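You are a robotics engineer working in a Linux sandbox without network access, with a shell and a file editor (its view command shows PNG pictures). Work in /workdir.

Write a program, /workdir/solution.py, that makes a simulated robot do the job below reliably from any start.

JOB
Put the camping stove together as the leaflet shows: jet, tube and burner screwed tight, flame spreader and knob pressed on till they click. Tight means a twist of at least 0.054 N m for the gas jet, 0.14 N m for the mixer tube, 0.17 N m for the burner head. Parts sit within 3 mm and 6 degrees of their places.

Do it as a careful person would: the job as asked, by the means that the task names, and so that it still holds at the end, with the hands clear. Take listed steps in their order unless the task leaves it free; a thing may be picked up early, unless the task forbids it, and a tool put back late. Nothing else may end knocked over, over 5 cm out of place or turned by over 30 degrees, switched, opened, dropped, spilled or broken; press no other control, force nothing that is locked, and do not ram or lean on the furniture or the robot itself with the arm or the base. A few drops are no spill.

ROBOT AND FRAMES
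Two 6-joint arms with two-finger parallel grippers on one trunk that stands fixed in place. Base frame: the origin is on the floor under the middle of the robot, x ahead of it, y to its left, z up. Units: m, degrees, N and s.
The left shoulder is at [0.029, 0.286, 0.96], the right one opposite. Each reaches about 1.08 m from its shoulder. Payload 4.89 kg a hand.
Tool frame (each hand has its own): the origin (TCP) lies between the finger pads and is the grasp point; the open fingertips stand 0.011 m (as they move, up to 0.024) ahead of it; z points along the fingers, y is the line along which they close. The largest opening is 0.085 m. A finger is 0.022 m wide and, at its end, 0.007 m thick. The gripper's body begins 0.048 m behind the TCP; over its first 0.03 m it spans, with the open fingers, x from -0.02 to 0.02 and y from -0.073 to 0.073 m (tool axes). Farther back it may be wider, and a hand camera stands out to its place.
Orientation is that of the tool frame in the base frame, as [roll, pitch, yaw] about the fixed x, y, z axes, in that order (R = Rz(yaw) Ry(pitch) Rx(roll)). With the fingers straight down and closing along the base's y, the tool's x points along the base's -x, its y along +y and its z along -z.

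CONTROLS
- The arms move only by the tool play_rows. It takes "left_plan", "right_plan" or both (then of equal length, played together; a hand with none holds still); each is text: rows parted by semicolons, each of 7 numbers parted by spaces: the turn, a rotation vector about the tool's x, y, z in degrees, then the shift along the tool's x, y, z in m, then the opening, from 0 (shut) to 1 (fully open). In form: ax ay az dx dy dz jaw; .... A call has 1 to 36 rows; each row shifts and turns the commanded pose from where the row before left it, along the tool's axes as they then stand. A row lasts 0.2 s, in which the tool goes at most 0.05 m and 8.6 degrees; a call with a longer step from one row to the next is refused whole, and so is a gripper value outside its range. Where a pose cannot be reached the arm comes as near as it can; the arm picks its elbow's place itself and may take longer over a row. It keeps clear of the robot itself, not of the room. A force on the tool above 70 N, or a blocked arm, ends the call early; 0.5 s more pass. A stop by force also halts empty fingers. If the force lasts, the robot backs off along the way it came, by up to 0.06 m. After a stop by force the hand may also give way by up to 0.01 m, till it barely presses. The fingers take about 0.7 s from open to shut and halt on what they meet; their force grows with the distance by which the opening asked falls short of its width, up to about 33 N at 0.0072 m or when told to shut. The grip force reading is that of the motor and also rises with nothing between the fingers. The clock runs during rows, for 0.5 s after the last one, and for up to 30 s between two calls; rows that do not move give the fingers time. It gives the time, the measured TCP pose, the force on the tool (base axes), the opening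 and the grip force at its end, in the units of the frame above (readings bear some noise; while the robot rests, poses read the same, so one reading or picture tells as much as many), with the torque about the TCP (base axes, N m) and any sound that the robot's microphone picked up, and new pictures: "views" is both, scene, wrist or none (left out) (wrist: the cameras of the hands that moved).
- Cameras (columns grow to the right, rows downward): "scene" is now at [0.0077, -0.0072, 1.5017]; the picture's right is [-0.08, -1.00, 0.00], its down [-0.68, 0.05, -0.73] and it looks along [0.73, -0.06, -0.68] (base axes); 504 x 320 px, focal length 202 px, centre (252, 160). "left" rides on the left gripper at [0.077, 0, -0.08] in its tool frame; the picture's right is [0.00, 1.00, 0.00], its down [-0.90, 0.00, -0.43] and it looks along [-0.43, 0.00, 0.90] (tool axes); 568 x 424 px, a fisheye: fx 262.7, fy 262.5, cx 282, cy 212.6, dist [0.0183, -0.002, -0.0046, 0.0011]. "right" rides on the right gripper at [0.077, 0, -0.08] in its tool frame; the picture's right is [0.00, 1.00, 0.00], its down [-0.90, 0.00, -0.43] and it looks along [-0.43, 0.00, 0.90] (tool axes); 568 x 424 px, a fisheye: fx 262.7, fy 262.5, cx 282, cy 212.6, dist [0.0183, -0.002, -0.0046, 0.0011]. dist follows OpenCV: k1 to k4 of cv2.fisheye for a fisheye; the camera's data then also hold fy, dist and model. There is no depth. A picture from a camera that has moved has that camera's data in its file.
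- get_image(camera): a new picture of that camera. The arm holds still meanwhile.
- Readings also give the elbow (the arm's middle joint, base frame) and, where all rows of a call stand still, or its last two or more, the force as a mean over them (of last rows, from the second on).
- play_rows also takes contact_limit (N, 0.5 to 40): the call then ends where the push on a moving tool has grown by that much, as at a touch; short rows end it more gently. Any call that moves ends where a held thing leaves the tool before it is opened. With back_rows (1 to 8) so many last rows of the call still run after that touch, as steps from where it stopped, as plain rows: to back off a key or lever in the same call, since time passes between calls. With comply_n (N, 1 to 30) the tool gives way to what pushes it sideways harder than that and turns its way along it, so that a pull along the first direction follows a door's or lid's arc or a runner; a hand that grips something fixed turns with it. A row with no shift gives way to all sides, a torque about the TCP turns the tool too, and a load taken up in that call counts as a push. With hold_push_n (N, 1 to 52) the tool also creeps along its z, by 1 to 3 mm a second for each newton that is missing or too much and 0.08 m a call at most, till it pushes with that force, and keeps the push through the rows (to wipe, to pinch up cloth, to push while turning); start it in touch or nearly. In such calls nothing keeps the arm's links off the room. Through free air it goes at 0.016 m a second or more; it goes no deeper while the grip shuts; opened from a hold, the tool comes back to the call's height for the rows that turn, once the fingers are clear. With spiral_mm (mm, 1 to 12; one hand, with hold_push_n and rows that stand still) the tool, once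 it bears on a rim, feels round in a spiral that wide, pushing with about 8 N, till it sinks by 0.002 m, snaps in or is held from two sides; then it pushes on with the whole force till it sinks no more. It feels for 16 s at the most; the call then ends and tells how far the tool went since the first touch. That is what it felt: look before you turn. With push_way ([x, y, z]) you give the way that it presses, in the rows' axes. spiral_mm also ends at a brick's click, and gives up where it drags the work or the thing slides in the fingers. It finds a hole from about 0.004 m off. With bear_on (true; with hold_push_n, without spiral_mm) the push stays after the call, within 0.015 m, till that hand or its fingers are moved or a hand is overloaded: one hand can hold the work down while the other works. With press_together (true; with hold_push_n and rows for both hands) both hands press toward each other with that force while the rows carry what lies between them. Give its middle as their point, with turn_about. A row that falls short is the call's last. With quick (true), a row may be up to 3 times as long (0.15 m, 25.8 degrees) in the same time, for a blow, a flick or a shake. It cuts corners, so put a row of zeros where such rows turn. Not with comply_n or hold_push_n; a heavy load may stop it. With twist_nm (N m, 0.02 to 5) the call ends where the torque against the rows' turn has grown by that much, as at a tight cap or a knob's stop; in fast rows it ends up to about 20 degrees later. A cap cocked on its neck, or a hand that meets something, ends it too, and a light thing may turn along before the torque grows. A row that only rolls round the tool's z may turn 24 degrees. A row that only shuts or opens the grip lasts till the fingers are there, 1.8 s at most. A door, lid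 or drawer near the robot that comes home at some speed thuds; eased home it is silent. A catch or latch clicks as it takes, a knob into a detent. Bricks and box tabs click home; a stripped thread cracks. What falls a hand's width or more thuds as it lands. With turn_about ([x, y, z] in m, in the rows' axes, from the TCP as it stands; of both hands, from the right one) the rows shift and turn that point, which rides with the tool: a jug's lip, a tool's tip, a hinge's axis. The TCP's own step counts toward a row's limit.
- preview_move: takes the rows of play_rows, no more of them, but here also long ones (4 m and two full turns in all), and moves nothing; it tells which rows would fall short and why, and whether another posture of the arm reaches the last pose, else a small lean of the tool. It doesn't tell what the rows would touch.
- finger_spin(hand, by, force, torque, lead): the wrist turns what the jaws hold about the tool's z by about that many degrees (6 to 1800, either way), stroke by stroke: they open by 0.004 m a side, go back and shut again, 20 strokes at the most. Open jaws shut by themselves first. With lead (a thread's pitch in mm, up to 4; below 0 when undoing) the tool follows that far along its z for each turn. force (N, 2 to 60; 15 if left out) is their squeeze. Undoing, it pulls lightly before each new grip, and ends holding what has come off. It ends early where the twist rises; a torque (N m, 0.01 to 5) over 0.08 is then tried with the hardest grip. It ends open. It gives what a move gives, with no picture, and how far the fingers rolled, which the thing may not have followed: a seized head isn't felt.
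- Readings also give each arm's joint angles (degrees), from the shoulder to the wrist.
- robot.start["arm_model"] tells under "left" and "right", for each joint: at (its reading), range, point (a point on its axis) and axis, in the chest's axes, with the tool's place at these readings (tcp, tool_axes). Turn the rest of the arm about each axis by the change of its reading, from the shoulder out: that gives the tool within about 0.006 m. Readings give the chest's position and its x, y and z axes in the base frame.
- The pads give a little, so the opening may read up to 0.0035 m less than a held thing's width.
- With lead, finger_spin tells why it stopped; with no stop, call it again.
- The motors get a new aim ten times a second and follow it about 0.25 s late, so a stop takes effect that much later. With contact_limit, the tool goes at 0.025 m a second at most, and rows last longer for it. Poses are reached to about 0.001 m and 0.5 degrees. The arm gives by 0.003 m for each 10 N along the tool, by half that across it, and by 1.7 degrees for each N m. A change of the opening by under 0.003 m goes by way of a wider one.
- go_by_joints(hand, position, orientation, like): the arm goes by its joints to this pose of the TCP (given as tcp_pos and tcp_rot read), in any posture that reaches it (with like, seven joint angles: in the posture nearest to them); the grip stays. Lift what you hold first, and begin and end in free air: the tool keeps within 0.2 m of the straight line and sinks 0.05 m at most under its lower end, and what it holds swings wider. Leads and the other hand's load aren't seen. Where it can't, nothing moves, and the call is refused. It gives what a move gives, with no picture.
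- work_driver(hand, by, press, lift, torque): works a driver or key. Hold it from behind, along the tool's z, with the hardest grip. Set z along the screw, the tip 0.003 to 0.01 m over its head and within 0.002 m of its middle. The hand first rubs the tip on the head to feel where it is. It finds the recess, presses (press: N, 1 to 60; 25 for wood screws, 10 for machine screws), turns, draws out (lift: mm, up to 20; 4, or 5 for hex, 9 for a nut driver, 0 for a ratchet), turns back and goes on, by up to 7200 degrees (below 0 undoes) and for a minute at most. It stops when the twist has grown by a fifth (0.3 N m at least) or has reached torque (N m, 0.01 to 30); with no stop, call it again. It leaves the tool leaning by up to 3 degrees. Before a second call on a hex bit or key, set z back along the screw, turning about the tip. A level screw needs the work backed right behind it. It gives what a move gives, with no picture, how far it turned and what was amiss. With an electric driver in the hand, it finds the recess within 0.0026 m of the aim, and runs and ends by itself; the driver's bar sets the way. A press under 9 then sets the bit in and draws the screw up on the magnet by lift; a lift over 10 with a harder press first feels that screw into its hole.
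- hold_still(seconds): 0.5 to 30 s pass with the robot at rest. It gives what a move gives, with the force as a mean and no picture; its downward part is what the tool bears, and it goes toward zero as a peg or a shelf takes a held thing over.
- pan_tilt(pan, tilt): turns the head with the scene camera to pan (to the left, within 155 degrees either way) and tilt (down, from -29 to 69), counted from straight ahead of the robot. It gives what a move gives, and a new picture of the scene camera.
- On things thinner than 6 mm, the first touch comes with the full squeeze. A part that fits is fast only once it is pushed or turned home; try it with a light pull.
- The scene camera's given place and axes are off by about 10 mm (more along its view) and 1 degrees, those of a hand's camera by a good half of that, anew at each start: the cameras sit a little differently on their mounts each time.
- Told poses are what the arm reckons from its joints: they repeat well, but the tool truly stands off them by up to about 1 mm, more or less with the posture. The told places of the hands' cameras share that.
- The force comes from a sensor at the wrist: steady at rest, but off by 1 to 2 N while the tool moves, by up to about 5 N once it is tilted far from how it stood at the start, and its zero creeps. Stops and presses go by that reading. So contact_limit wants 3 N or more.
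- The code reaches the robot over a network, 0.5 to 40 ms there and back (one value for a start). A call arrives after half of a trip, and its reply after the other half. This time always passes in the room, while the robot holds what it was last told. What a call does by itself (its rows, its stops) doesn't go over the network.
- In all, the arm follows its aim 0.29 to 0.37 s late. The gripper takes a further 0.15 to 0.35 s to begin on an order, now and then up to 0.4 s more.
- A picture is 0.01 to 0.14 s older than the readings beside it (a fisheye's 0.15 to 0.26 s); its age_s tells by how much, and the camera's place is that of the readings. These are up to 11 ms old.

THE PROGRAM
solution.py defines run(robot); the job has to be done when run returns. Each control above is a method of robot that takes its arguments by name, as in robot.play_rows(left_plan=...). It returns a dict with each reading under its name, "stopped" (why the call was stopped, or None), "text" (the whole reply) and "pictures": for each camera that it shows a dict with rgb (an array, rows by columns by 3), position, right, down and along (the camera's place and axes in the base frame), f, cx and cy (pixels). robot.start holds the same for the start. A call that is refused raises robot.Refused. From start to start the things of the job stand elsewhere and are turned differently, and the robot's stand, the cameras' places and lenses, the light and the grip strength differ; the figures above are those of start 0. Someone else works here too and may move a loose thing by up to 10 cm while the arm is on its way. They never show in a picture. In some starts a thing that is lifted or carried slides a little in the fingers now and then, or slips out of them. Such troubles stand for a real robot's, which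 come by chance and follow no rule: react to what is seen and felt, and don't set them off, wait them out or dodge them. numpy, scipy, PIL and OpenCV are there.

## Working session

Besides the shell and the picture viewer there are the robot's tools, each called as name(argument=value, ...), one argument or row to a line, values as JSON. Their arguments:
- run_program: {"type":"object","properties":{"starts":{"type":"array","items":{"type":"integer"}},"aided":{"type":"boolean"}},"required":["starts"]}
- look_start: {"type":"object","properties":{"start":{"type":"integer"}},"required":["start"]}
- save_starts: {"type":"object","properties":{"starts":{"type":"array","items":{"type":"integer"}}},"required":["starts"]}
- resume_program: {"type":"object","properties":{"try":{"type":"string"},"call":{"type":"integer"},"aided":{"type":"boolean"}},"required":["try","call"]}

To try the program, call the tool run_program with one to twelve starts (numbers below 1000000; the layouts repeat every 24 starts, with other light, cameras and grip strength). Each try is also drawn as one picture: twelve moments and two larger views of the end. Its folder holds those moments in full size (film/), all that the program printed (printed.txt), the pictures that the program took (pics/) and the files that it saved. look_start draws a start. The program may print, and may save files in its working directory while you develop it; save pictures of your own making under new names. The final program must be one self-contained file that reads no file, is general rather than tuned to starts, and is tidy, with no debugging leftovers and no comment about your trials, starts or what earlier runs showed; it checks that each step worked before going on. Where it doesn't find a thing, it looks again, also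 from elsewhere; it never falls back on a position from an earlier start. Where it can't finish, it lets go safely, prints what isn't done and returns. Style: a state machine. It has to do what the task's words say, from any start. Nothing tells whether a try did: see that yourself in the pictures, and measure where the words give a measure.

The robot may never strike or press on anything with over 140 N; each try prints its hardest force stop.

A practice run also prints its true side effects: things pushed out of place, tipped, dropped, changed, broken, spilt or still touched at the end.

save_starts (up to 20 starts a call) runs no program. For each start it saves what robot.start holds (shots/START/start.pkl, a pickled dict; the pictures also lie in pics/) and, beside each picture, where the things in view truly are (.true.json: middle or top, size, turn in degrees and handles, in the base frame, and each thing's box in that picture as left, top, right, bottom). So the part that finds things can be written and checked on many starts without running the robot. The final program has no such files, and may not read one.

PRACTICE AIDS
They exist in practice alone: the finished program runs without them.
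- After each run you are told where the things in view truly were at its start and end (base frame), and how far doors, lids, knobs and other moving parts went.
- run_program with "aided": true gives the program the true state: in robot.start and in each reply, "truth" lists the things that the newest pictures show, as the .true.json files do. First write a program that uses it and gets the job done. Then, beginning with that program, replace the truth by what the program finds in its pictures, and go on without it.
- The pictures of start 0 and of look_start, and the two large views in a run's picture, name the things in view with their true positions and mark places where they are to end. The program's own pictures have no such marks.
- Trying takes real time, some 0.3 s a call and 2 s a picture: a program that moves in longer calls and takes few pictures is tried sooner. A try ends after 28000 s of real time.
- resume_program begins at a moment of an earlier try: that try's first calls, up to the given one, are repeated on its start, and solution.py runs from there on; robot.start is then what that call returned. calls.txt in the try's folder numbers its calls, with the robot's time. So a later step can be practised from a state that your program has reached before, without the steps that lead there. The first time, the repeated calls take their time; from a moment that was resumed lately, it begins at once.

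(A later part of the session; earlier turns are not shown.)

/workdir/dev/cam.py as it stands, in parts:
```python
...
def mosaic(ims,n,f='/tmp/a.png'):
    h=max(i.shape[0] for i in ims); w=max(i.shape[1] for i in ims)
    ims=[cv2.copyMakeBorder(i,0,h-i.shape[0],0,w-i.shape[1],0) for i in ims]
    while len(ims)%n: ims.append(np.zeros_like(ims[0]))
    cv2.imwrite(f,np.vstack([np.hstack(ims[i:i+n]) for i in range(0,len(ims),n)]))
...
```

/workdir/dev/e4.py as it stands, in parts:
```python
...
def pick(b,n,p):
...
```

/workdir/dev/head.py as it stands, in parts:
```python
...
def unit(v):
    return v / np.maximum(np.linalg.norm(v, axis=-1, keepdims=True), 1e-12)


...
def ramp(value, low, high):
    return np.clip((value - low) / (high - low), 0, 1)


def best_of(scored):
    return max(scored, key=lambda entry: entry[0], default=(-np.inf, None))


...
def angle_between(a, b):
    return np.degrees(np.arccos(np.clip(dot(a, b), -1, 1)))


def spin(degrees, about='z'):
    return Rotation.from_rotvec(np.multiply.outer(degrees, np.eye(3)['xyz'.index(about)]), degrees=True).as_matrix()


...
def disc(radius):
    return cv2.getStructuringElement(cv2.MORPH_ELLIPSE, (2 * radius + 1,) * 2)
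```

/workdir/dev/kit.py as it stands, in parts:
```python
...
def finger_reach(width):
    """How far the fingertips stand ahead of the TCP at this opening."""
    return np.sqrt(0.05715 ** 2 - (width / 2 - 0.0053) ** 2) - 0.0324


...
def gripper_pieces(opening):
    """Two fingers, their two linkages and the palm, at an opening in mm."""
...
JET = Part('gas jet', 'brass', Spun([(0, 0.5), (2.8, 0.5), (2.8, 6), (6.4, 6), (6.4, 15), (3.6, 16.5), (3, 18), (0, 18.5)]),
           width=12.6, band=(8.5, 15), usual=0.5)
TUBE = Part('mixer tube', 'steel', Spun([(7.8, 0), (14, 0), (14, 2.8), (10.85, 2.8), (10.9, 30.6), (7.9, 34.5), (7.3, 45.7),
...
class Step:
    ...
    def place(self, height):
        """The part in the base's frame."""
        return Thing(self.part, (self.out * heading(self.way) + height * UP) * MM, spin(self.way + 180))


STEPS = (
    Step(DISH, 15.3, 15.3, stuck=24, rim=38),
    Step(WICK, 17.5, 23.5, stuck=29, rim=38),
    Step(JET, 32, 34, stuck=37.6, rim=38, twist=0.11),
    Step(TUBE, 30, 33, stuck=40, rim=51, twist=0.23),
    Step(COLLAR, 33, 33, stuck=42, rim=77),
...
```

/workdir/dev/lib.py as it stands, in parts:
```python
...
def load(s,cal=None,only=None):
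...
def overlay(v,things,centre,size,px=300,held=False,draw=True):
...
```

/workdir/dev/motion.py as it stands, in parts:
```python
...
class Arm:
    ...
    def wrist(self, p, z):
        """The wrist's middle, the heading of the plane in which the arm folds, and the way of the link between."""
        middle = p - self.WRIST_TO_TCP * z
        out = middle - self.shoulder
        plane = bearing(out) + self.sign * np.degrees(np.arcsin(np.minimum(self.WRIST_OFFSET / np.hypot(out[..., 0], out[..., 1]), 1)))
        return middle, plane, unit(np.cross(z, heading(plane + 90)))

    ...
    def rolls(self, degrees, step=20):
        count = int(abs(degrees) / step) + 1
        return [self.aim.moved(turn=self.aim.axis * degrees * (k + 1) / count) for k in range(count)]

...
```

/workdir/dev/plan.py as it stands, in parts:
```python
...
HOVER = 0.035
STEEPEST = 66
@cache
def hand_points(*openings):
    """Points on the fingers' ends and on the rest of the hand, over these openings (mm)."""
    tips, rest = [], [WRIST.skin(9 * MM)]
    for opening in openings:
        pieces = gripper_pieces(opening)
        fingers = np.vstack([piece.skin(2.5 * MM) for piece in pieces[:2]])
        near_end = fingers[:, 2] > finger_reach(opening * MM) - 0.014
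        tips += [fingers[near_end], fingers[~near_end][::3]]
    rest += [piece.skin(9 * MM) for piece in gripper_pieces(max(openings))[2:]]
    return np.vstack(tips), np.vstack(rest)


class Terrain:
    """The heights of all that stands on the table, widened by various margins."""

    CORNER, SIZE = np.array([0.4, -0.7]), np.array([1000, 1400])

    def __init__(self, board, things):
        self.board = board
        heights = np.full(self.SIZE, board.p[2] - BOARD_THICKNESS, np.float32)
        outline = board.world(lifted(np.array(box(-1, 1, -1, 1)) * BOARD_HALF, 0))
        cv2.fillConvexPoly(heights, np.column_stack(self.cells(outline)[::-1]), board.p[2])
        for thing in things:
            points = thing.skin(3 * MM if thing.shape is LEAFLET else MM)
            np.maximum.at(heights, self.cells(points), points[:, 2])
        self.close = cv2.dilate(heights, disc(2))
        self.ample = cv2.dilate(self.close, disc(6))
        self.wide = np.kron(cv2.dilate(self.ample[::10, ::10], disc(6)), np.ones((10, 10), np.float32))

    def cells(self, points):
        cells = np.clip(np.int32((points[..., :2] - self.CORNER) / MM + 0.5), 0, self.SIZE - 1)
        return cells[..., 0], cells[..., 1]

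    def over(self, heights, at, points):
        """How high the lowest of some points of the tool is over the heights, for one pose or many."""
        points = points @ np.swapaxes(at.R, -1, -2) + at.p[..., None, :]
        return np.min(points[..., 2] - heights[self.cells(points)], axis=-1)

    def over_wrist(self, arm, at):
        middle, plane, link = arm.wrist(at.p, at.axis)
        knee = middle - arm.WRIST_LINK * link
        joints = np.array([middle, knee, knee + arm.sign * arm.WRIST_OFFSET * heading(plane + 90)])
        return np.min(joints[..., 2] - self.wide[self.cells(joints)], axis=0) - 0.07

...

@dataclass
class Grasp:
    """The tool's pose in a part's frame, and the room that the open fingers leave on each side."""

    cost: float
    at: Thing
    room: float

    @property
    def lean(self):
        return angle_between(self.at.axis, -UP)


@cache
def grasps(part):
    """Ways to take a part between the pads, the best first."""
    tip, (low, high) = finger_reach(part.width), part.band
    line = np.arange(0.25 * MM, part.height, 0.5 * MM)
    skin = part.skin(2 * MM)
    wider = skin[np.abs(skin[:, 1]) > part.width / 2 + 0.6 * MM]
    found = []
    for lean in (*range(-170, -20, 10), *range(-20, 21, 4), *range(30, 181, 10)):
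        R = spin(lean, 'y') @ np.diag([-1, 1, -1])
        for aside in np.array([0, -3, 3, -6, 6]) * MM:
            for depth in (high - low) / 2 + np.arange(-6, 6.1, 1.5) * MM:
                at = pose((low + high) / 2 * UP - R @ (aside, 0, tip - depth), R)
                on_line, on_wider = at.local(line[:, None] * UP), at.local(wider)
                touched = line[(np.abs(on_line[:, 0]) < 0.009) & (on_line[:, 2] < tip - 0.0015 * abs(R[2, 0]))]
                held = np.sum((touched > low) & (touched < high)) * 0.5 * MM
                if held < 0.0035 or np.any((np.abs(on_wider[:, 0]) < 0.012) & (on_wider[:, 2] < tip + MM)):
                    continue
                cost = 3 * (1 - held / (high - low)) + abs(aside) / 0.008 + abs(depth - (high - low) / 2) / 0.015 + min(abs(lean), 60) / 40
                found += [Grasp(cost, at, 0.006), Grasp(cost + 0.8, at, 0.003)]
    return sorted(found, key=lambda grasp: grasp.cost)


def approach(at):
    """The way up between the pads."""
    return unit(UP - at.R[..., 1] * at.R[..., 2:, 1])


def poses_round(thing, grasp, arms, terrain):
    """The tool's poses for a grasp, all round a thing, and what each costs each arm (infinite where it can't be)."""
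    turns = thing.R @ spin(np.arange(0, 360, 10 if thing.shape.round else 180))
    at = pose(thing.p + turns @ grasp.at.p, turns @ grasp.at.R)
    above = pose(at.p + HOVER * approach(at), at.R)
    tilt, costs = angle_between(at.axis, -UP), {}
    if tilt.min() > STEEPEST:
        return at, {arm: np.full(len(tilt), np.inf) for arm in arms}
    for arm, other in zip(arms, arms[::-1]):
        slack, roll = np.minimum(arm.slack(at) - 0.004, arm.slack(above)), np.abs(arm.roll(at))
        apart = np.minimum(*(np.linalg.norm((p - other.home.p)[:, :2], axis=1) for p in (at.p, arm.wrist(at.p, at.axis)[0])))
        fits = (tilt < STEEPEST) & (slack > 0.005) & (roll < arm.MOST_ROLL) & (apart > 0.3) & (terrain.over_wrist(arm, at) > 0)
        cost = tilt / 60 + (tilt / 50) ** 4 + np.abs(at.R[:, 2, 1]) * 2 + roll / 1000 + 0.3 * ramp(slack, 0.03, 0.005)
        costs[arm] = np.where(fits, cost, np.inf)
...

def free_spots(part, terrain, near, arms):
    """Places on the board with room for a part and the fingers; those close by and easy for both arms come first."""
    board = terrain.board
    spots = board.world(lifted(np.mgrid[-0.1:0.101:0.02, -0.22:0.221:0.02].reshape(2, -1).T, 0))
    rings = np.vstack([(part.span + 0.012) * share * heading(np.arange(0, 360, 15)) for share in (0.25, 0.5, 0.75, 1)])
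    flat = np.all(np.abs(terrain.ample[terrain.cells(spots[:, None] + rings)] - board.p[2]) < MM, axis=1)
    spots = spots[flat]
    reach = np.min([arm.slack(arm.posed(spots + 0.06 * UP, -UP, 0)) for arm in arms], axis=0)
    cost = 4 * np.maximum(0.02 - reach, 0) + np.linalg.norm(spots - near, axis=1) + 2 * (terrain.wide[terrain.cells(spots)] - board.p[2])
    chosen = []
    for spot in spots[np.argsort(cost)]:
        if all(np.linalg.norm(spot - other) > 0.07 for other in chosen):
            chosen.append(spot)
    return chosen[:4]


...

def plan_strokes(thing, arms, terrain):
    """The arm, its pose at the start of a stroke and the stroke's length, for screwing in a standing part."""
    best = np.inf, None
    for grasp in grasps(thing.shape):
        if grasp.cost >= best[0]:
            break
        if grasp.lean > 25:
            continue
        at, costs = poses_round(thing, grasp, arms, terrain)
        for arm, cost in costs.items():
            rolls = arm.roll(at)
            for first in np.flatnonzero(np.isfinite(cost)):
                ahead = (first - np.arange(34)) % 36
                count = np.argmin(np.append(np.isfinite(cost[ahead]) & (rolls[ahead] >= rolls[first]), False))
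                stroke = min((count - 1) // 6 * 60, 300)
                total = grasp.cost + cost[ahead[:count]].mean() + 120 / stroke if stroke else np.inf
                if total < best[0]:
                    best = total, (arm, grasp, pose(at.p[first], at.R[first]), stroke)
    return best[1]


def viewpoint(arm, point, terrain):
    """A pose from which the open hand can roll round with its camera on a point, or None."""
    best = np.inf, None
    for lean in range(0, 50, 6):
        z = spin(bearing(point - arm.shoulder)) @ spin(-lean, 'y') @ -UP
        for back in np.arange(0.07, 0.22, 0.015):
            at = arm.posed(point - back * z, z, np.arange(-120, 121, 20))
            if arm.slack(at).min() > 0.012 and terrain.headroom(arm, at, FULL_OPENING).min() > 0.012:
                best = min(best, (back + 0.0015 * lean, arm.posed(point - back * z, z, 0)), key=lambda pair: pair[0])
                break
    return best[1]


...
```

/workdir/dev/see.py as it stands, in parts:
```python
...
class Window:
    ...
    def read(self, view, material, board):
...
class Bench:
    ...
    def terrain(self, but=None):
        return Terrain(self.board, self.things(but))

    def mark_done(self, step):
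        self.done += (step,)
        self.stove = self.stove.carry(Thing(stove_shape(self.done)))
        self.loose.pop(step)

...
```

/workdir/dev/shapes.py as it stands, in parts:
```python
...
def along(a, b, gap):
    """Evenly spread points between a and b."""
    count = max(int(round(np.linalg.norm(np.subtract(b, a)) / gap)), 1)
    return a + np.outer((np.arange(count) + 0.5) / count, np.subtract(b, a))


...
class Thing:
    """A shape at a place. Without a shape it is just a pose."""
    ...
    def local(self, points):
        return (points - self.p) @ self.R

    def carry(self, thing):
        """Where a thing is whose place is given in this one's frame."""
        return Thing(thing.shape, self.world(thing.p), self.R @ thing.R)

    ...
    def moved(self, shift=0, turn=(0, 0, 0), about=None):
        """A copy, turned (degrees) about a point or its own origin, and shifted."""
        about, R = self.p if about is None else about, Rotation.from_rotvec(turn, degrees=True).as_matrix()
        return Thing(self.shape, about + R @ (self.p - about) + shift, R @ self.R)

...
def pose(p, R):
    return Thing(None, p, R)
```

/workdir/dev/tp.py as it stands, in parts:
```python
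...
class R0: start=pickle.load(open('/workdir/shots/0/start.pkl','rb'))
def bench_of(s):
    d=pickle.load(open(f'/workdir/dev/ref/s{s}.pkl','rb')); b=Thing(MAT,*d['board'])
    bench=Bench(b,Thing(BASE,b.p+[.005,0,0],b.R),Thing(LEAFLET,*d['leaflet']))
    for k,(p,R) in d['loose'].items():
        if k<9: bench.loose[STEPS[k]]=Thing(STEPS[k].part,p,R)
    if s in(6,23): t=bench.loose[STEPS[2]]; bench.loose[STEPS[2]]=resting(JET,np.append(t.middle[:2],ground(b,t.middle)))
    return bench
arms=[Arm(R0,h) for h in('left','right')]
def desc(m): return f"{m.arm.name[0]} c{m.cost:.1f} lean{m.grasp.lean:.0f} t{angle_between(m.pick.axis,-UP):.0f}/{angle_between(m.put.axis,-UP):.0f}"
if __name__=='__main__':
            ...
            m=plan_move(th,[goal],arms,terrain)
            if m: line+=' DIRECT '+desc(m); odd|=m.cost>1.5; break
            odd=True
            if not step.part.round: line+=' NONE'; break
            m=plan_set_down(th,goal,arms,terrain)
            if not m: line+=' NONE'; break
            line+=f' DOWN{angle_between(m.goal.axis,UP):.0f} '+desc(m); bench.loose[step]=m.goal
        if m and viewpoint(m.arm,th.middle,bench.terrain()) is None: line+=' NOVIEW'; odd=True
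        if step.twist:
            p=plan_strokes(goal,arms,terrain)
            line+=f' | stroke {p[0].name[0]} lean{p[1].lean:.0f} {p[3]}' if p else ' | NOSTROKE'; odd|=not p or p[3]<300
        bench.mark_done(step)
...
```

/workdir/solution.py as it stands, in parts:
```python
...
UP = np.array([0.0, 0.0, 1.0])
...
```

```bash
cd /workdir/dev; python - <<'E'
s=open('plan.py').read()
a=s.index('@dataclass\nclass Grasp'); b=s.index('def free_spots')
s=s[:a]+'''@cache
def grasps(part):
    """Ways to take a part between the pads: their costs, and the tool's poses in the part's frame."""
    tip, (low, high) = finger_reach(part.width), part.band
    line = np.arange(0.25 * MM, part.height, 0.5 * MM)
    skin = part.skin(2 * MM)
    wider = skin[np.abs(skin[:, 1]) > part.width / 2 + 0.6 * MM]
    found = []
    for lean in (*range(-170, -20, 10), *range(-20, 21, 4), *range(30, 181, 10)):
        R = spin(lean, 'y') @ np.diag([-1, 1, -1])
        for aside in np.array([0, -3, 3, -6, 6]) * MM:
            for depth in (high - low) / 2 + np.arange(-6, 6.1, 1.5) * MM:
                at = pose((low + high) / 2 * UP - R @ (aside, 0, tip - depth), R)
                on_line, on_wider = at.local(line[:, None] * UP), at.local(wider)
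                touched = line[(np.abs(on_line[:, 0]) < 0.009) & (on_line[:, 2] < tip - 0.0015 * abs(R[2, 0]))]
                held = np.sum((touched > low) & (touched < high)) * 0.5 * MM
                if held >= 0.0035 and not np.any((np.abs(on_wider[:, 0]) < 0.012) & (on_wider[:, 2] < tip + MM)):
                    cost = 3 * (1 - held / (high - low)) + abs(aside) / 0.008 + abs(depth - (high - low) / 2) / 0.015
                    found.append((cost + min(abs(lean), 60) / 40, at.p, R))
    costs, p, R = map(np.array, zip(*found))
    return costs, pose(p, R)


def approach(at):
    """The way up between the pads."""
    return unit(UP - at.R[..., 1] * at.R[..., 2:, 1])


def hover(at, share=1):
    return pose(at.p + share * HOVER * approach(at), at.R)


def poses_round(thing, grasp):
    """The tool's poses for grasps, all round a thing."""
    turns = thing.R @ spin(np.arange(0, 360, 10 if thing.shape.round else 180))
    return pose(thing.p + np.einsum('tij,...j->...ti', turns, grasp.p), turns @ grasp.R[..., None, :, :])


def strain(arm, poses, terrain):
    """What poses cost an arm; infinite where it can't take them."""
    costs = np.full(poses.p.shape[:-1], np.inf)
    steep = angle_between(poses.axis, -UP) < STEEPEST
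    at = poses[steep]
    slack, roll = np.minimum(arm.slack(at) - 0.004, arm.slack(hover(at))), np.abs(arm.roll(at))
    apart = np.minimum(*(np.linalg.norm(p[:, :2] - arm.home.p[:2] * (1, -1), axis=1) for p in (at.p, arm.wrist(at.p, at.axis)[0])))
    tilt = angle_between(at.axis, -UP)
    cost = tilt / 60 + (tilt / 50) ** 4 + np.abs(at.R[:, 2, 1]) * 2 + roll / 1000 + 0.3 * ramp(slack, 0.03, 0.005)
    costs[steep] = np.where((slack > 0.005) & (roll < arm.MOST_ROLL) & (apart > 0.3) & (terrain.over_wrist(arm, at) > 0), cost, np.inf)
    return costs


def crowding(part, poses, strains, terrain):
    """Adds to the strains of poses what the surroundings cost; also gives how wide the fingers may open at each."""
    costs, openings = np.full(len(strains), np.inf), np.zeros(len(strains))
    for room, penalty in ((0.006, 0), (0.003, 0.4)):
        ends, fingers, rest = hand_points(round(part.width / MM), round((part.width + 2 * room) / MM))
        free = np.flatnonzero(np.isfinite(strains) & np.isinf(costs))
        for heights, points, least in ((terrain.close, ends, 0.0012), (terrain.close, fingers, 0.0012), (terrain.ample, rest, 0.004)):
            for share in (0, 0.4):
                free = free[terrain.over(heights, hover(poses[free], share), points) > least] if len(free) else free
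        costs[free] = strains[free] + penalty + 0.5 * (terrain.over(terrain.ample, poses[free], ends) < 0)
        openings[free] = part.width + 2 * room
    return costs, openings


@dataclass
class Stop:
    """Where a thing is at one end of a move, the tool's pose there, and how wide the fingers may open."""

    thing: Thing
    at: Thing
    opening: float


@dataclass
class Move:
    """A way to take a thing from where it is to a goal."""

    cost: float
    arm: Arm
    grasp: Thing
    pick: Stop
    put: Stop


def plan_move(thing, goals, arms, terrain, favourite=None):
    """The best move of a thing to one of the goals, or None."""
    part, best = thing.shape, None
    costs, grasp = grasps(part)
    picks = poses_round(thing, grasp)
    for arm in arms:
        pick_strains = strain(arm, picks, terrain)
        for goal in goals:
            puts = poses_round(goal, grasp)
            put_strains = strain(arm, puts, terrain)
            fixed = costs + 0.3 * (arm is not favourite)
            bounds = fixed + pick_strains.min(axis=1) + put_strains.min(axis=1)
            for k in np.argsort(bounds):
                if bounds[k] >= (best.cost - 0.05 if best else np.inf):
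                    break
                pick_costs, pick_openings = crowding(part, picks[k], pick_strains[k], terrain)
                put_costs, put_openings = crowding(part, puts[k], put_strains[k] + pick_costs.min() * 0, terrain)
                totals = fixed[k] + pick_costs[:, None] + put_costs + (0 if part.round else [[0, np.inf], [np.inf, 0]])
                i, j = np.unravel_index(totals.argmin(), totals.shape)
                if totals[i, j] < (best.cost if best else np.inf):
                    best = Move(totals[i, j], arm, grasp[k], Stop(thing, picks[k, i], pick_openings[i]), Stop(goal, puts[k, j], put_openings[j]))
    return best


'''+s[b:]
s=s.replace("put_strains[k] + pick_costs.min() * 0, terrain)","put_strains[k], terrain)").replace('''pick_strains[k], terrain)
                put_costs''','''pick_strains[k], terrain)
                if np.isinf(pick_costs.min()):
                    continue
                put_costs''')
a=s.index('@cache\ndef hand_points'); b=s.index('class Terrain')
s=s[:a]+'''@cache
def hand_points(*openings):
    """Points on the fingertips, on the fingers and on the rest of the hand, over these openings (mm)."""
    ends, fingers = [], []
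    for opening in openings:
        skin = np.vstack([piece.skin(3 * MM) for piece in gripper_pieces(opening)[:2]])
        near_end = skin[:, 2] > finger_reach(opening * MM) - MM
        ends.append(skin[near_end])
        fingers.append(skin[~near_end][::2])
    return np.vstack(ends), np.vstack(fingers), np.vstack([piece.skin(10 * MM) for piece in (WRIST, *gripper_pieces(max(openings))[2:])])


'''+s[b:]
a=s.index('def plan_strokes'); b=s.index('def viewpoint')
s=s[:a]+'''def plan_strokes(thing, arms, terrain):
    """For screwing in a standing part: the arm, where a stroke starts and how many degrees it lasts; or None."""
    best = np.inf, None
    costs, grasp = grasps(thing.shape)
    poses = poses_round(thing, grasp)
    for arm in arms:
        strains = strain(arm, poses, terrain)
        bounds = costs + strains.min(axis=1) + 0.4
        for k in np.argsort(bounds):
            if bounds[k] >= best[0]:
                break
            (cost, openings), rolls = crowding(thing.shape, poses[k], strains[k], terrain), arm.roll(poses[k])
            for first in np.flatnonzero(np.isfinite(cost)):
                ahead = (first - np.arange(31)) % 36
                count = np.argmin(np.append(np.isfinite(cost[ahead]) & (rolls[ahead] >= rolls[first]), False))
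                stroke = (count - 1) // 6 * 60
                total = costs[k] + cost[ahead[:count]].mean() + 120 / stroke if stroke else np.inf
                if total < best[0]:
                    best = total, (arm, Stop(thing, poses[k, first], openings[ahead[:count]].min()), stroke)
    return best[1]


'''+s[b:]
s=s.replace("return np.min(points[..., 2] - heights[self.cells(points)], axis=-1)","return np.min(points[..., 2] - heights[self.cells(points)], axis=-1, initial=np.inf)")
open('plan.py','w').write(s)
s=open('shapes.py').read()
s=s.replace('''    @property
    def axis(self):''','''    def __getitem__(self, index):
        """One or some of many poses."""
        return Thing(self.shape, self.p[index], self.R[index])

    @property
    def axis(self):''')
open('shapes.py','w').write(s)
s=open('tp.py').read()
s=s.replace("lean{m.grasp.lean:.0f} t{angle_between(m.pick.axis,-UP):.0f}/{angle_between(m.put.axis,-UP):.0f}","lean{angle_between(m.grasp.axis,-UP):.0f} t{angle_between(m.pick.at.axis,-UP):.0f}/{angle_between(m.put.at.axis,-UP):.0f}").replace("m.goal","m.put.thing").replace("lean{p[1].lean:.0f} {p[3]}","lean{angle_between(p[1].at.axis,-UP):.0f} {p[2]}").replace("p[3]<300","p[2]<300").replace("m.cost>1.5","m.cost>2.2")
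open('tp.py','w').write(s)
E
export OMP_NUM_THREADS=1 OPENBLAS_NUM_THREADS=1
(timeout 560 python tp.py $(seq 0 11) > /tmp/o1 2>&1 & timeout 560 python tp.py $(seq 12 23) > /tmp/o2 2>&1; wait); cat /tmp/o1 /tmp/o2
```

```text
== 0 [ 0.83 -0.1   0.75]
  g dish DIRECT l c2.4 lean8 t16/8 1s
  upport NONE 1s
== 1 [ 0.83 -0.05  0.75]
  collar DIRECT l c2.3 lean0 t30/0 1s
== 2 [ 0.88 -0.1   0.75]
  g dish DIRECT r c3.0 lean12 t12/12 0s
  e knob NONE 30s
  upport NONE 1s
== 3 [0.88 0.05 0.75]
  r head DIRECT r c3.3 lean16 t53/16 | stroke l lean0 300 1s
  upport NONE 0s
  upport DIRECT l c2.7 lean30 t30/30 0s
== 4 [ 0.88 -0.    0.75]
  as jet DIRECT l c1.2 lean12 t12/12 | stroke r lean8 120 1s
  r tube DIRECT l c1.2 lean4 t4/4 | stroke r lean8 120 3s
  collar DIRECT l c2.8 lean16 t16/16 0s
  r head DIRECT l c0.8 lean4 t4/4 | stroke l lean12 120 1s
  upport NONE 0s
  upport DIRECT l c5.5 lean50 t50/50 0s
== 5 [ 0.88 -0.    0.75]
  k ring DIRECT l c2.5 lean4 t27/4 1s
  as jet DIRECT l c0.7 lean4 t4/4 | stroke r lean8 120 1s
  r tube DIRECT l c1.2 lean4 t4/4 | stroke l lean8 120 3s
  collar DIRECT l c3.0 lean20 t20/20 0s
  r head DIRECT l c0.8 lean4 t4/4 | stroke l lean12 120 1s
  reader DIRECT r c6.3 lean40 t49/40 1s
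  upport NONE 0s
  upport DIRECT l c5.6 lean50 t50/50 0s
== 6 [ 0.83 -0.    0.75]
  as jet DIRECT l c3.9 lean30 t30/30 | stroke r lean0 300 1s
  r tube DIRECT l c5.2 lean40 t48/40 | stroke r lean0 300 1s
  collar DIRECT l c2.3 lean0 t38/0 1s
== 7 [ 0.83 -0.05  0.75]
  as jet NONE | stroke r lean0 300 8s
== 8 [ 0.88 -0.1   0.75]
  g dish DIRECT l c3.1 lean16 t16/16 0s
  collar DIRECT l c2.3 lean16 t16/16 0s
  r head DOWN90 r c7.3 lean140 t40/50 DIRECT l c5.2 lean40 t50/40 | stroke r lean0 300 6s
  upport NONE 1s
== 9 [ 0.83 -0.    0.75]
  as jet NONE | stroke r lean0 300 9s
== 10 [ 0.78 -0.1   0.75]
  as jet NONE | stroke r lean0 300 9s
  upport NONE 1s
== 11 [ 0.83 -0.1   0.75]
  upport NONE 1s
== 12 [ 0.83 -0.05  0.75]
== 13 [ 0.88 -0.1   0.75]
  as jet NONE | stroke r lean0 300 9s
  collar DIRECT l c3.0 lean20 t20/20 0s
  reader DIRECT r c3.5 lean30 t30/30 1s
  upport NONE 1s
== 14 [0.78 0.   0.75]
  as jet NONE | stroke r lean0 300 10s
  collar DIRECT l c2.8 lean12 t37/12 2s
  r head DIRECT r c4.4 lean40 t29/40 | stroke r lean0 300 1s
== 15 [ 0.83 -0.15  0.75]
  upport NONE 1s
== 16 [ 0.83 -0.    0.75]
  e knob DIRECT r c3.2 lean4 t4/4 2s
== 17 [ 0.88 -0.05  0.75]
  k ring DIRECT l c2.2 lean8 t8/8 1s
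  upport NONE 0s
== 18 [ 0.88 -0.    0.75]
  as jet DIRECT l c0.7 lean4 t4/4 | stroke r lean8 120 1s
  r tube DIRECT l c1.2 lean4 t4/4 | stroke r lean8 120 3s
  r head DIRECT r c3.1 lean16 t50/16 | stroke l lean8 120 1s
  upport NONE 0s
  upport DIRECT l c5.6 lean50 t50/50 0s
== 19 [0.83 0.   0.75]
== 20 [0.78 0.   0.75]
  as jet NONE | stroke r lean0 300 9s
== 21 [ 0.78 -0.05  0.75]
  as jet NONE | stroke l lean0 300 10s
== 22 [ 0.83 -0.05  0.75]
  reader DOWN90 l c7.5 lean130 t50/40 DIRECT l c6.6 lean60 t30/60 6s
== 23 [ 0.88 -0.1   0.75]
  g dish DIRECT r c3.0 lean12 t12/12 1s
  as jet DIRECT l c3.3 lean30 t30/30 | stroke r lean0 300 1s
  collar DIRECT l c3.1 lean20 t20/20 0s
  upport NONE 1s
```

```bash
cd /workdir/dev; cat > /tmp/x.py <<'E'
import sys; sys.path.insert(0,'/workdir/dev')
from tp import *
b=bench_of(2); print(b.stove.p)
for st,t in b.loose.items(): print(st.part.name,t.middle*1000,t.axis)
for st in STEPS[:8]: b.mark_done(st)
st=STEPS[8]; T=b.terrain(st); th=b.loose[st]; goal=b.stove.carry(st.place(st.loose))
c,g=grasps(KNOB); print(len(c))
for name,x in(('pick',th),('put',goal)):
  P=poses_round(x,g)
  for arm in arms:
    S=strain(arm,P,T); ok=[(round(c[k]+crowding(KNOB,P[k],S[k],T)[0].min(),1),round(angle_between(g[k].axis,-UP))) for k in np.argsort(c+S.min(1))[:400]]
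    print(name,arm.name,np.isfinite(S.min(1)).sum(),sorted(ok)[:6])
V,_,TT=load(2,'a',only=['valve knob','survey'])
print(TT['valve knob'],TT['gas jet'])
mosaic([overlay(v,[th],th.middle,.12,330) for v in V if v.tag=='valve knob'],3)
E
python /tmp/x.py
```

```text
[ 0.88 -0.1   0.75]
pot support [ 919.75 -313.6   805.39] [-0.  0.  1.]
pot support [ 919.71 -261.6   805.29] [-0.  0.  1.]
pot support [ 919.67 -209.6   805.18] [-0.  0.  1.]
air collar [712.49  44.19 746.73] [0. 0. 1.]
valve knob [1002.68 -188.94  760.57] [ 0. -0.  1.]
wick ring [ 715.31 -104.87  743.96] [0. 0. 1.]
wind guard [726.27 -22.79 753.47] [-0.31  0.    0.95]
burner head [ 726.98 -321.83  755.02] [-0. -0.  1.]
priming dish [886.42  59.61 754.94] [0. 0. 1.]
flame spreader [ 823.7  -388.7   750.96] [ 0. -0.  1.]
mixer tube [ 854.67 -265.74  774.42] [-0.  0.  1.]
gas jet [989.31  60.37 760.03] [-0.  0.  1.]
1702
pick left 0 [(np.float64(inf), 70), (np.float64(inf), 70), (np.float64(inf), 70), (np.float64(inf), 70), (np.float64(inf), 70), (np.float64(inf), 70)]
pick right 528 [(np.float64(inf), 12), (np.float64(inf), 12), (np.float64(inf), 12), (np.float64(inf), 12), (np.float64(inf), 12), (np.float64(inf), 12)]
put left 811 [(np.float64(0.2), 0), (np.float64(0.2), 4), (np.float64(0.3), 0), (np.float64(0.3), 4), (np.float64(0.3), 4), (np.float64(0.3), 8)]
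put right 811 [(np.float64(0.0), 0), (np.float64(0.1), 0), (np.float64(0.2), 0), (np.float64(0.2), 4), (np.float64(0.2), 4), (np.float64(0.3), 0)]
{'name': 'valve knob', 'centre': [1.003, -0.189, 0.76], 'size': [0.026, 0.026, 0.018], 'yaw': -164.0, 'tilt': 0, 'foot_top_z': [0.751, 0.769]} {'name': 'gas jet', 'centre': [0.99, 0.06, 0.76], 'size': [0.014, 0.012, 0.019], 'yaw': 151.0, 'tilt': 0, 'foot_top_z': [0.751, 0.769]}
```

View /tmp/a.png

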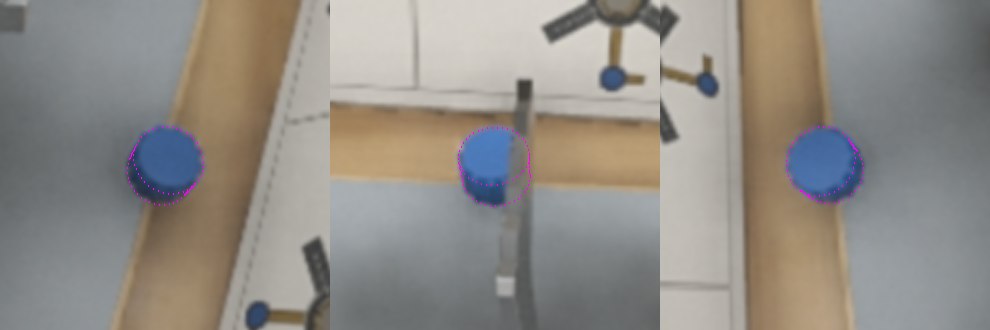

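```bash
cd /workdir/dev; python - <<'E'
s=open('plan.py').read()
s=s.replace('''    line = np.arange(0.25 * MM, part.height, 0.5 * MM)
''','''    line = along(low * UP, high * UP, 0.5 * MM)
''')
s=s.replace('''on_line, on_wider = at.local(line[:, None] * UP), at.local(wider)
                touched = line[(np.abs(on_line[:, 0]) < 0.009) & (on_line[:, 2] < tip - 0.0015 * abs(R[2, 0]))]
                held = np.sum((touched > low) & (touched < high)) * 0.5 * MM
                if held >= 0.0035 and not''','''on_line, on_wider = at.local(line), at.local(wider)
                within = np.minimum(0.011 - np.abs(on_line[:, 0]), tip - on_line[:, 2])
                held = np.mean(ramp(within, 0, 0.0002 + 0.002 * abs(R[2, 0])))
                if held * (high - low) > 0.003 and not''')
s=s.replace("cost = 3 * (1 - held / (high - low)) +","cost = 3 * (1 - held) +")
s=s.replace("for lean in (*range(-170, -20, 10), *range(-20, 21, 4), *range(30, 181, 10)):","for lean in (*range(-170, -60, 10), *range(-60, 61, 4), *range(70, 181, 10)):")
s=s.replace("np.arange(-6, 6.1, 1.5) * MM","np.array([-6, -4.5, -3, -2, -1, 0, 1, 2, 4, 6]) * MM")
a=s.index('    for room, penalty in (('); b=s.index('        costs[free] = ')
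s=s[:a]+'''    for room, penalty, tight, wide in ((0.006, 0, terrain.close, terrain.ample), (0.003, 0.4, terrain.close, terrain.ample),
                                       (0.003, 2, terrain.bare, terrain.close)):
        ends, fingers, rest = hand_points(round(part.width / MM), round((part.width + 2 * room) / MM))
        free = np.flatnonzero(np.isfinite(strains) & np.isinf(costs))
        for heights, points in ((tight, ends), (tight, fingers), (wide, rest)):
            for share in (0, 0.4):
                free = free[terrain.over(heights, hover(poses[free], share), points) > 0] if len(free) else free
'''+s[b:]
s=s.replace('''        self.close = cv2.dilate(heights, disc(2))
        self.ample = cv2.dilate(self.close, disc(6))
''','''        self.bare = cv2.dilate(heights, disc(1)) + 0.0006
        self.close = cv2.dilate(self.bare, disc(1)) + 0.0006
        self.ample = cv2.dilate(self.close, disc(6)) + 0.003
''')
s=s.replace("0.5 * (terrain.over(terrain.ample, poses[free], ends) < 0)","0.5 * (terrain.over(terrain.ample, poses[free], ends) < -0.004)")
s=s.replace("flat = np.all(np.abs(terrain.ample[terrain.cells(spots[:, None] + rings)] - board.p[2]) < MM, axis=1)","flat = np.all(np.abs(terrain.ample[terrain.cells(spots[:, None] + rings)] - board.p[2] - 0.004) < MM, axis=1)")
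s=s.replace('''def plan_strokes(''','''def plan_relay(thing, goal, stands, arms, terrain, favourite=None):
    """A move of a support to one of the stands from which it can go on to its goal, or None."""
    options = []
    for stand in stands:
        first, second = plan_move(thing, [stand], arms, terrain, favourite), plan_move(stand, [goal], arms, terrain)
        if first and second:
            options.append((-first.cost - second.cost, first))
    return best_of(options)[1]


def plan_strokes(''')
open('plan.py','w').write(s)
s=open('kit.py').read()
s=s.replace("width=12.6, band=(8.5, 15)","width=12.6, band=(7, 15.5)")
open('kit.py','w').write(s)
s=open('tp.py').read()
s=s.replace('''            if not step.part.round: line+=' NONE'; break
''','''            if not step.part.round:
                for nm,stand in [('holder',th.moved(turn=180*UP))]+[(f'slot{o.way}',bench.stove.carry(o.place(o.loose))) for o in STEPS[-2:]]:
                    a,b=plan_move(th,[stand],arms,terrain),plan_move(stand,[goal],arms,terrain)
                    line+=f' | {nm} '+(desc(a)+' > '+desc(b) if a and b else '-')
                break
''').replace("plan_strokes(goal,","plan_strokes(bench.stove.carry(step.place(step.seat)),")
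open('tp.py','w').write(s)
E
export OMP_NUM_THREADS=1 OPENBLAS_NUM_THREADS=1
(timeout 560 python tp.py $(seq 0 11) > /tmp/o1 2>&1 & timeout 560 python tp.py $(seq 12 23) > /tmp/o2 2>&1; wait); cat /tmp/o1 /tmp/o2
```

```text
== 0 [ 0.83 -0.1   0.75]
  g dish DIRECT l c2.2 lean8 t18/8 1s
  upport | holder - | slot120 r c0.4 lean0 t0/0 > r c0.6 lean0 t0/0 | slot240 r c0.4 lean0 t0/0 > r c0.6 lean0 t0/0 5s
== 1 [ 0.83 -0.05  0.75]
  collar DIRECT l c2.3 lean0 t30/0 2s
== 2 [ 0.88 -0.1   0.75]
  g dish DIRECT r c2.8 lean12 t12/12 1s
  as jet DIRECT l c2.3 lean20 t20/20 | stroke r lean0 300 1s
  e knob NONE 102s
  upport | holder - | slot120 r c0.4 lean0 t0/0 > r c1.2 lean8 t8/8 | slot240 r c0.4 lean0 t0/0 > r c1.2 lean8 t8/8 4s
== 3 [0.88 0.05 0.75]
  r head DIRECT r c3.4 lean16 t53/16 | stroke l lean0 300 1s
  upport | holder - | slot120 l c4.9 lean44 t44/44 > l c1.8 lean12 t12/12 | slot240 r c0.7 lean4 t4/4 > l c1.7 lean12 t12/12 3s
  upport DIRECT l c2.8 lean32 t32/32 0s
== 4 [ 0.88 -0.    0.75]
  as jet DIRECT l c1.3 lean12 t12/12 | stroke r lean8 120 1s
  r tube DIRECT l c1.1 lean4 t4/4 | stroke r lean8 120 4s
  collar DIRECT l c2.5 lean16 t16/16 1s
  r head DIRECT l c0.9 lean4 t4/4 | stroke r lean8 120 2s
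  upport | holder - | slot120 - | slot240 - 5s
  upport DIRECT l c4.7 lean44 t44/44 0s
== 5 [ 0.88 -0.    0.75]
  as jet DIRECT l c0.8 lean4 t4/4 | stroke r lean8 120 2s
  r tube DIRECT l c1.1 lean4 t4/4 | stroke r lean8 120 4s
  collar DIRECT l c2.8 lean20 t20/20 1s
  r head DIRECT l c0.8 lean4 t4/4 | stroke l lean8 120 2s
  reader DIRECT r c5.7 lean40 t49/40 1s
  upport | holder - | slot120 - | slot240 - 5s
  upport DIRECT l c4.5 lean44 t44/44 0s
== 6 [ 0.83 -0.    0.75]
  as jet DIRECT l c3.9 lean16 t16/16 | stroke r lean0 300 2s
  r tube DIRECT l c5.2 lean40 t48/40 | stroke r lean0 300 1s
  collar DIRECT l c2.3 lean0 t38/0 3s
== 7 [ 0.83 -0.05  0.75]
  as jet DIRECT l c8.3 lean36 t57/36 | stroke r lean0 300 1s
== 8 [ 0.88 -0.1   0.75]
  g dish DIRECT l c3.0 lean16 t16/16 1s
  collar DIRECT l c2.3 lean16 t16/16 1s
  r head DOWN90 r c7.2 lean140 t40/50 DIRECT l c5.1 lean36 t54/36 | stroke r lean0 300 10s
  upport | holder - | slot120 r c0.4 lean0 t0/0 > r c1.2 lean8 t8/8 | slot240 r c0.4 lean0 t0/0 > r c1.2 lean8 t8/8 4s
== 9 [ 0.83 -0.    0.75]
  as jet DOWN90 l c4.6 lean90 t5/1 DIRECT l c7.6 lean32 t58/32 | stroke r lean0 300 15s
== 10 [ 0.78 -0.1   0.75]
  as jet DOWN90 l c4.2 lean90 t6/1 DIRECT l c7.7 lean32 t58/32 | stroke r lean0 300 20s
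  upport | holder - | slot120 r c0.4 lean0 t0/0 > r c0.4 lean0 t0/0 | slot240 r c0.4 lean0 t0/0 > r c0.5 lean0 t0/0 3s
== 11 [ 0.83 -0.1   0.75]
  upport | holder - | slot120 r c0.4 lean0 t0/0 > r c0.6 lean0 t0/0 | slot240 r c0.4 lean0 t0/0 > r c0.6 lean0 t0/0 5s
== 12 [ 0.83 -0.05  0.75]
== 13 [ 0.88 -0.1   0.75]
  as jet DOWN90 l c3.3 lean90 t6/1 DIRECT l c9.6 lean32 t58/32 | stroke r lean0 300 13s
  collar DIRECT l c3.0 lean20 t20/20 1s
  reader DIRECT r c3.1 lean24 t24/24 1s
  upport | holder - | slot120 r c0.4 lean0 t0/0 > r c1.2 lean8 t8/8 | slot240 r c0.4 lean0 t0/0 > r c1.2 lean8 t8/8 4s
== 14 [0.78 0.   0.75]
  as jet DIRECT l c8.7 lean32 t50/32 | stroke r lean0 300 1s
  collar DIRECT l c2.9 lean12 t37/12 5s
  r head DIRECT r c4.4 lean40 t29/40 | stroke r lean0 300 1s
== 15 [ 0.83 -0.15  0.75]
  upport | holder - | slot120 r c0.4 lean0 t0/0 > r c0.4 lean0 t0/0 | slot240 r c0.4 lean0 t0/0 > r c0.5 lean0 t0/0 4s
== 16 [ 0.83 -0.    0.75]
  e knob DIRECT r c3.2 lean4 t4/4 4s
== 17 [ 0.88 -0.05  0.75]
  upport | holder - | slot120 r c0.6 lean0 t0/0 > r c1.7 lean12 t12/12 | slot240 r c0.4 lean0 t0/0 > r c1.8 lean12 t12/12 4s
== 18 [ 0.88 -0.    0.75]
  as jet DIRECT l c0.8 lean4 t4/4 | stroke r lean8 120 1s
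  r tube DIRECT l c1.2 lean8 t8/8 | stroke r lean8 120 4s
  r head DIRECT r c3.2 lean16 t50/16 | stroke l lean8 120 2s
  upport | holder - | slot120 - | slot240 - 5s
  upport DIRECT l c4.5 lean44 t44/44 0s
== 19 [0.83 0.   0.75]
== 20 [0.78 0.   0.75]
  as jet DIRECT l c11.1 lean40 t50/40 | stroke r lean0 300 1s
== 21 [ 0.78 -0.05  0.75]
  k ring DIRECT l c2.3 lean4 t4/4 2s
  as jet NONE | stroke l lean0 300 52s
== 22 [ 0.83 -0.05  0.75]
  reader DOWN90 l c7.2 lean130 t50/40 DIRECT r c8.4 lean60 t30/60 11s
== 23 [ 0.88 -0.1   0.75]
  g dish DIRECT r c2.8 lean12 t12/12 1s
  as jet DIRECT l c3.0 lean24 t24/24 | stroke r lean0 300 1s
  r tube DIRECT r c1.1 lean8 t8/8 | stroke r lean0 300 4s
  collar DIRECT l c3.1 lean20 t20/20 1s
  upport | holder - | slot120 r c0.4 lean0 t0/0 > r c1.2 lean8 t8/8 | slot240 r c0.4 lean0 t0/0 > r c1.2 lean8 t8/8 4s
```

```bash
cd /workdir/dev; cat > /tmp/x.py <<'E'
import sys; sys.path.insert(0,'/workdir/dev')
from tp import *
print(R0.start['arm_model']['left'])
b=bench_of(21); print(b.stove.p)
for st,t in b.loose.items(): print(st.part.name,t.middle*1000,t.axis)
ims=[]
for s in (21,13):
    V,_,TT=load(s,'a',only=['gas jet']); th=bench_of(s).loose[STEPS[2]]; print(TT['gas jet'],th.middle*1000,th.axis)
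    ims+=[overlay(v,[th],th.middle,.08,330) for v in V]
mosaic(ims,3)
E
python /tmp/x.py; grep -n "out of reach\|range\|limit" ../runs/01[34]*/log.txt | head
```

```text
{'at': [13.1, 13.94, 0.0, 88.7, 102.76, 89.97, 13.09], 'range': [[-170.0, 170.0], [-95.0, 112.0], [0.0, 0.0], [2.0, 164.0], [-66.0, 273.0], [-170.0, 170.0], [-175.0, 175.0]], 'point': [[0.06, 0.42, 0.0], [0.0287, 0.2856, 0.0], [0.0287, 0.2856, 0.0], [0.1582, 0.39, 0.4125], [0.5307, 0.3033, 0.3267], [0.5019, 0.1796, 0.3267], [0.5995, 0.1568, 0.2269]], 'axis': [[0.0, 0.0, -1.0], [0.2267, 0.974, 0.0], [0.0, 0.0, 0.0], [0.2267, 0.974, 0.0], [-0.2267, -0.974, 0.0], [0.974, -0.2267, 0.002], [-0.0018, 0.001, 1.0]], 'slides': [False, False, False, False, False, False, False], 'tcp': [0.5997, 0.1567, 0.0848], 'tool_axes': [[-1.0, 0.0001, -0.0018], [0.0001, 1.0, -0.001], [0.0018, -0.001, -1.0]]}
[ 0.78 -0.05  0.75]
pot support [ 820.28 -263.52  805.64] [0. 0. 1.]
pot support [ 820.27 -211.52  805.62] [0. 0. 1.]
pot support [ 820.26 -159.52  805.59] [0. 0. 1.]
wick ring [740.81 227.93 744.87] [0. 0. 1.]
air collar [861.16 125.27 758.47] [-0.  0.  1.]
valve knob [ 616.78 -125.22  749.6 ] [-0.  0.  1.]
wind guard [616.37 136.46 748.71] [0. 0. 1.]
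priming dish [651.25 268.99 744.67] [ 0. -0.  1.]
burner head [ 686.2  -273.53  764.56] [-0.  0.  1.]
mixer tube [805.31 230.4  763.76] [-0. -0.  1.]
flame spreader [ 610.06 -233.48  750.34] [-0.  0.  1.]
gas jet [635.4   54.84 745.65] [ 0.95 -0.29 -0.12]
{'name': 'gas jet', 'centre': [0.635, 0.054, 0.746], 'size': [0.014, 0.012, 0.019], 'yaw': -108.0, 'tilt': 90, 'foot_top_z': [0.737, 0.755]} [635.4   54.84 745.65] [ 0.95 -0.29 -0.12]
{'name': 'gas jet', 'centre': [0.801, 0.11, 0.757], 'size': [0.014, 0.012, 0.019], 'yaw': 2.0, 'tilt': 90, 'foot_top_z': [0.751, 0.763]} [800.8  110.56 755.78] [ 0.01 -1.   -0.09]
../runs/014_start11/log.txt:9:#10 L 14.8  p=0.813,-0.0824,0.9103 r=-179.9,0.3,180.0 F=0.4,0.1,-0.8 Tz=-0.01 w=0.0464 g=30.3  left hand out of reach, approached as far as the arm can: row 9 (row 9: joint 3 at its end (1 is at the shoulder); short by 0.024 m and 0.0 degrees)
../runs/014_start11/log.txt:10:TROUBLE left arm: out of reach
../runs/014_start11/log.txt:42:#40 L 58.9  p=0.8205,-0.0709,0.9107 r=-179.7,0.1,-180.0 F=-0.2,0.3,-0.3 Tz=0.0 w=0.012 g=30.7  left hand out of reach, approached as far as the arm can: row 12 (row 12: joint 3 at its end (1 is at the shoulder); short by 0.03 m and 0.0 degrees)
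../runs/014_start11/log.txt:43:TROUBLE left arm: out of reach
../runs/014_start11/log.txt:55:#52 L 80.4  p=0.8314,-0.0526,0.9093 r=180.0,0.1,-180.0 F=-0.1,0.4,-1.1 Tz=0.01 w=0.022 g=31.0  left hand out of reach, approached as far as the arm can: row 11 (row 11: joint 3 at its end (1 is at the shoulder); short by 0.012 m and 0.0 degrees)
../runs/014_start11/log.txt:56:TROUBLE left arm: out of reach
../runs/014_start11/log.txt:68:#64 L 100.8  p=0.8303,-0.0566,0.9076 r=-179.4,-0.1,-179.9 F=0.2,0.3,-0.2 Tz=0.0 w=0.0296 g=30.5  left hand out of reach, approached as far as the arm can: row 8 (row 8: joint 3 at its end (1 is at the shoulder); short by 0.009 m and 0.0 degrees)
../runs/014_start11/log.txt:69:TROUBLE left arm: out of reach
../runs/014_start11/log.txt:77:#71 L 114.4  p=0.8821,0.0435,0.9132 r=179.7,0.4,-180.0 F=0.5,0.5,0.0 Tz=0.01 w=0.078 g=0.0  left hand out of reach, approached as far as the arm can: row 11 (row 11: joint 3 at its end (1 is at the shoulder); short by 0.026 m and 0.0 degrees)
../runs/014_start11/log.txt:78:TROUBLE left arm: out of reach
```

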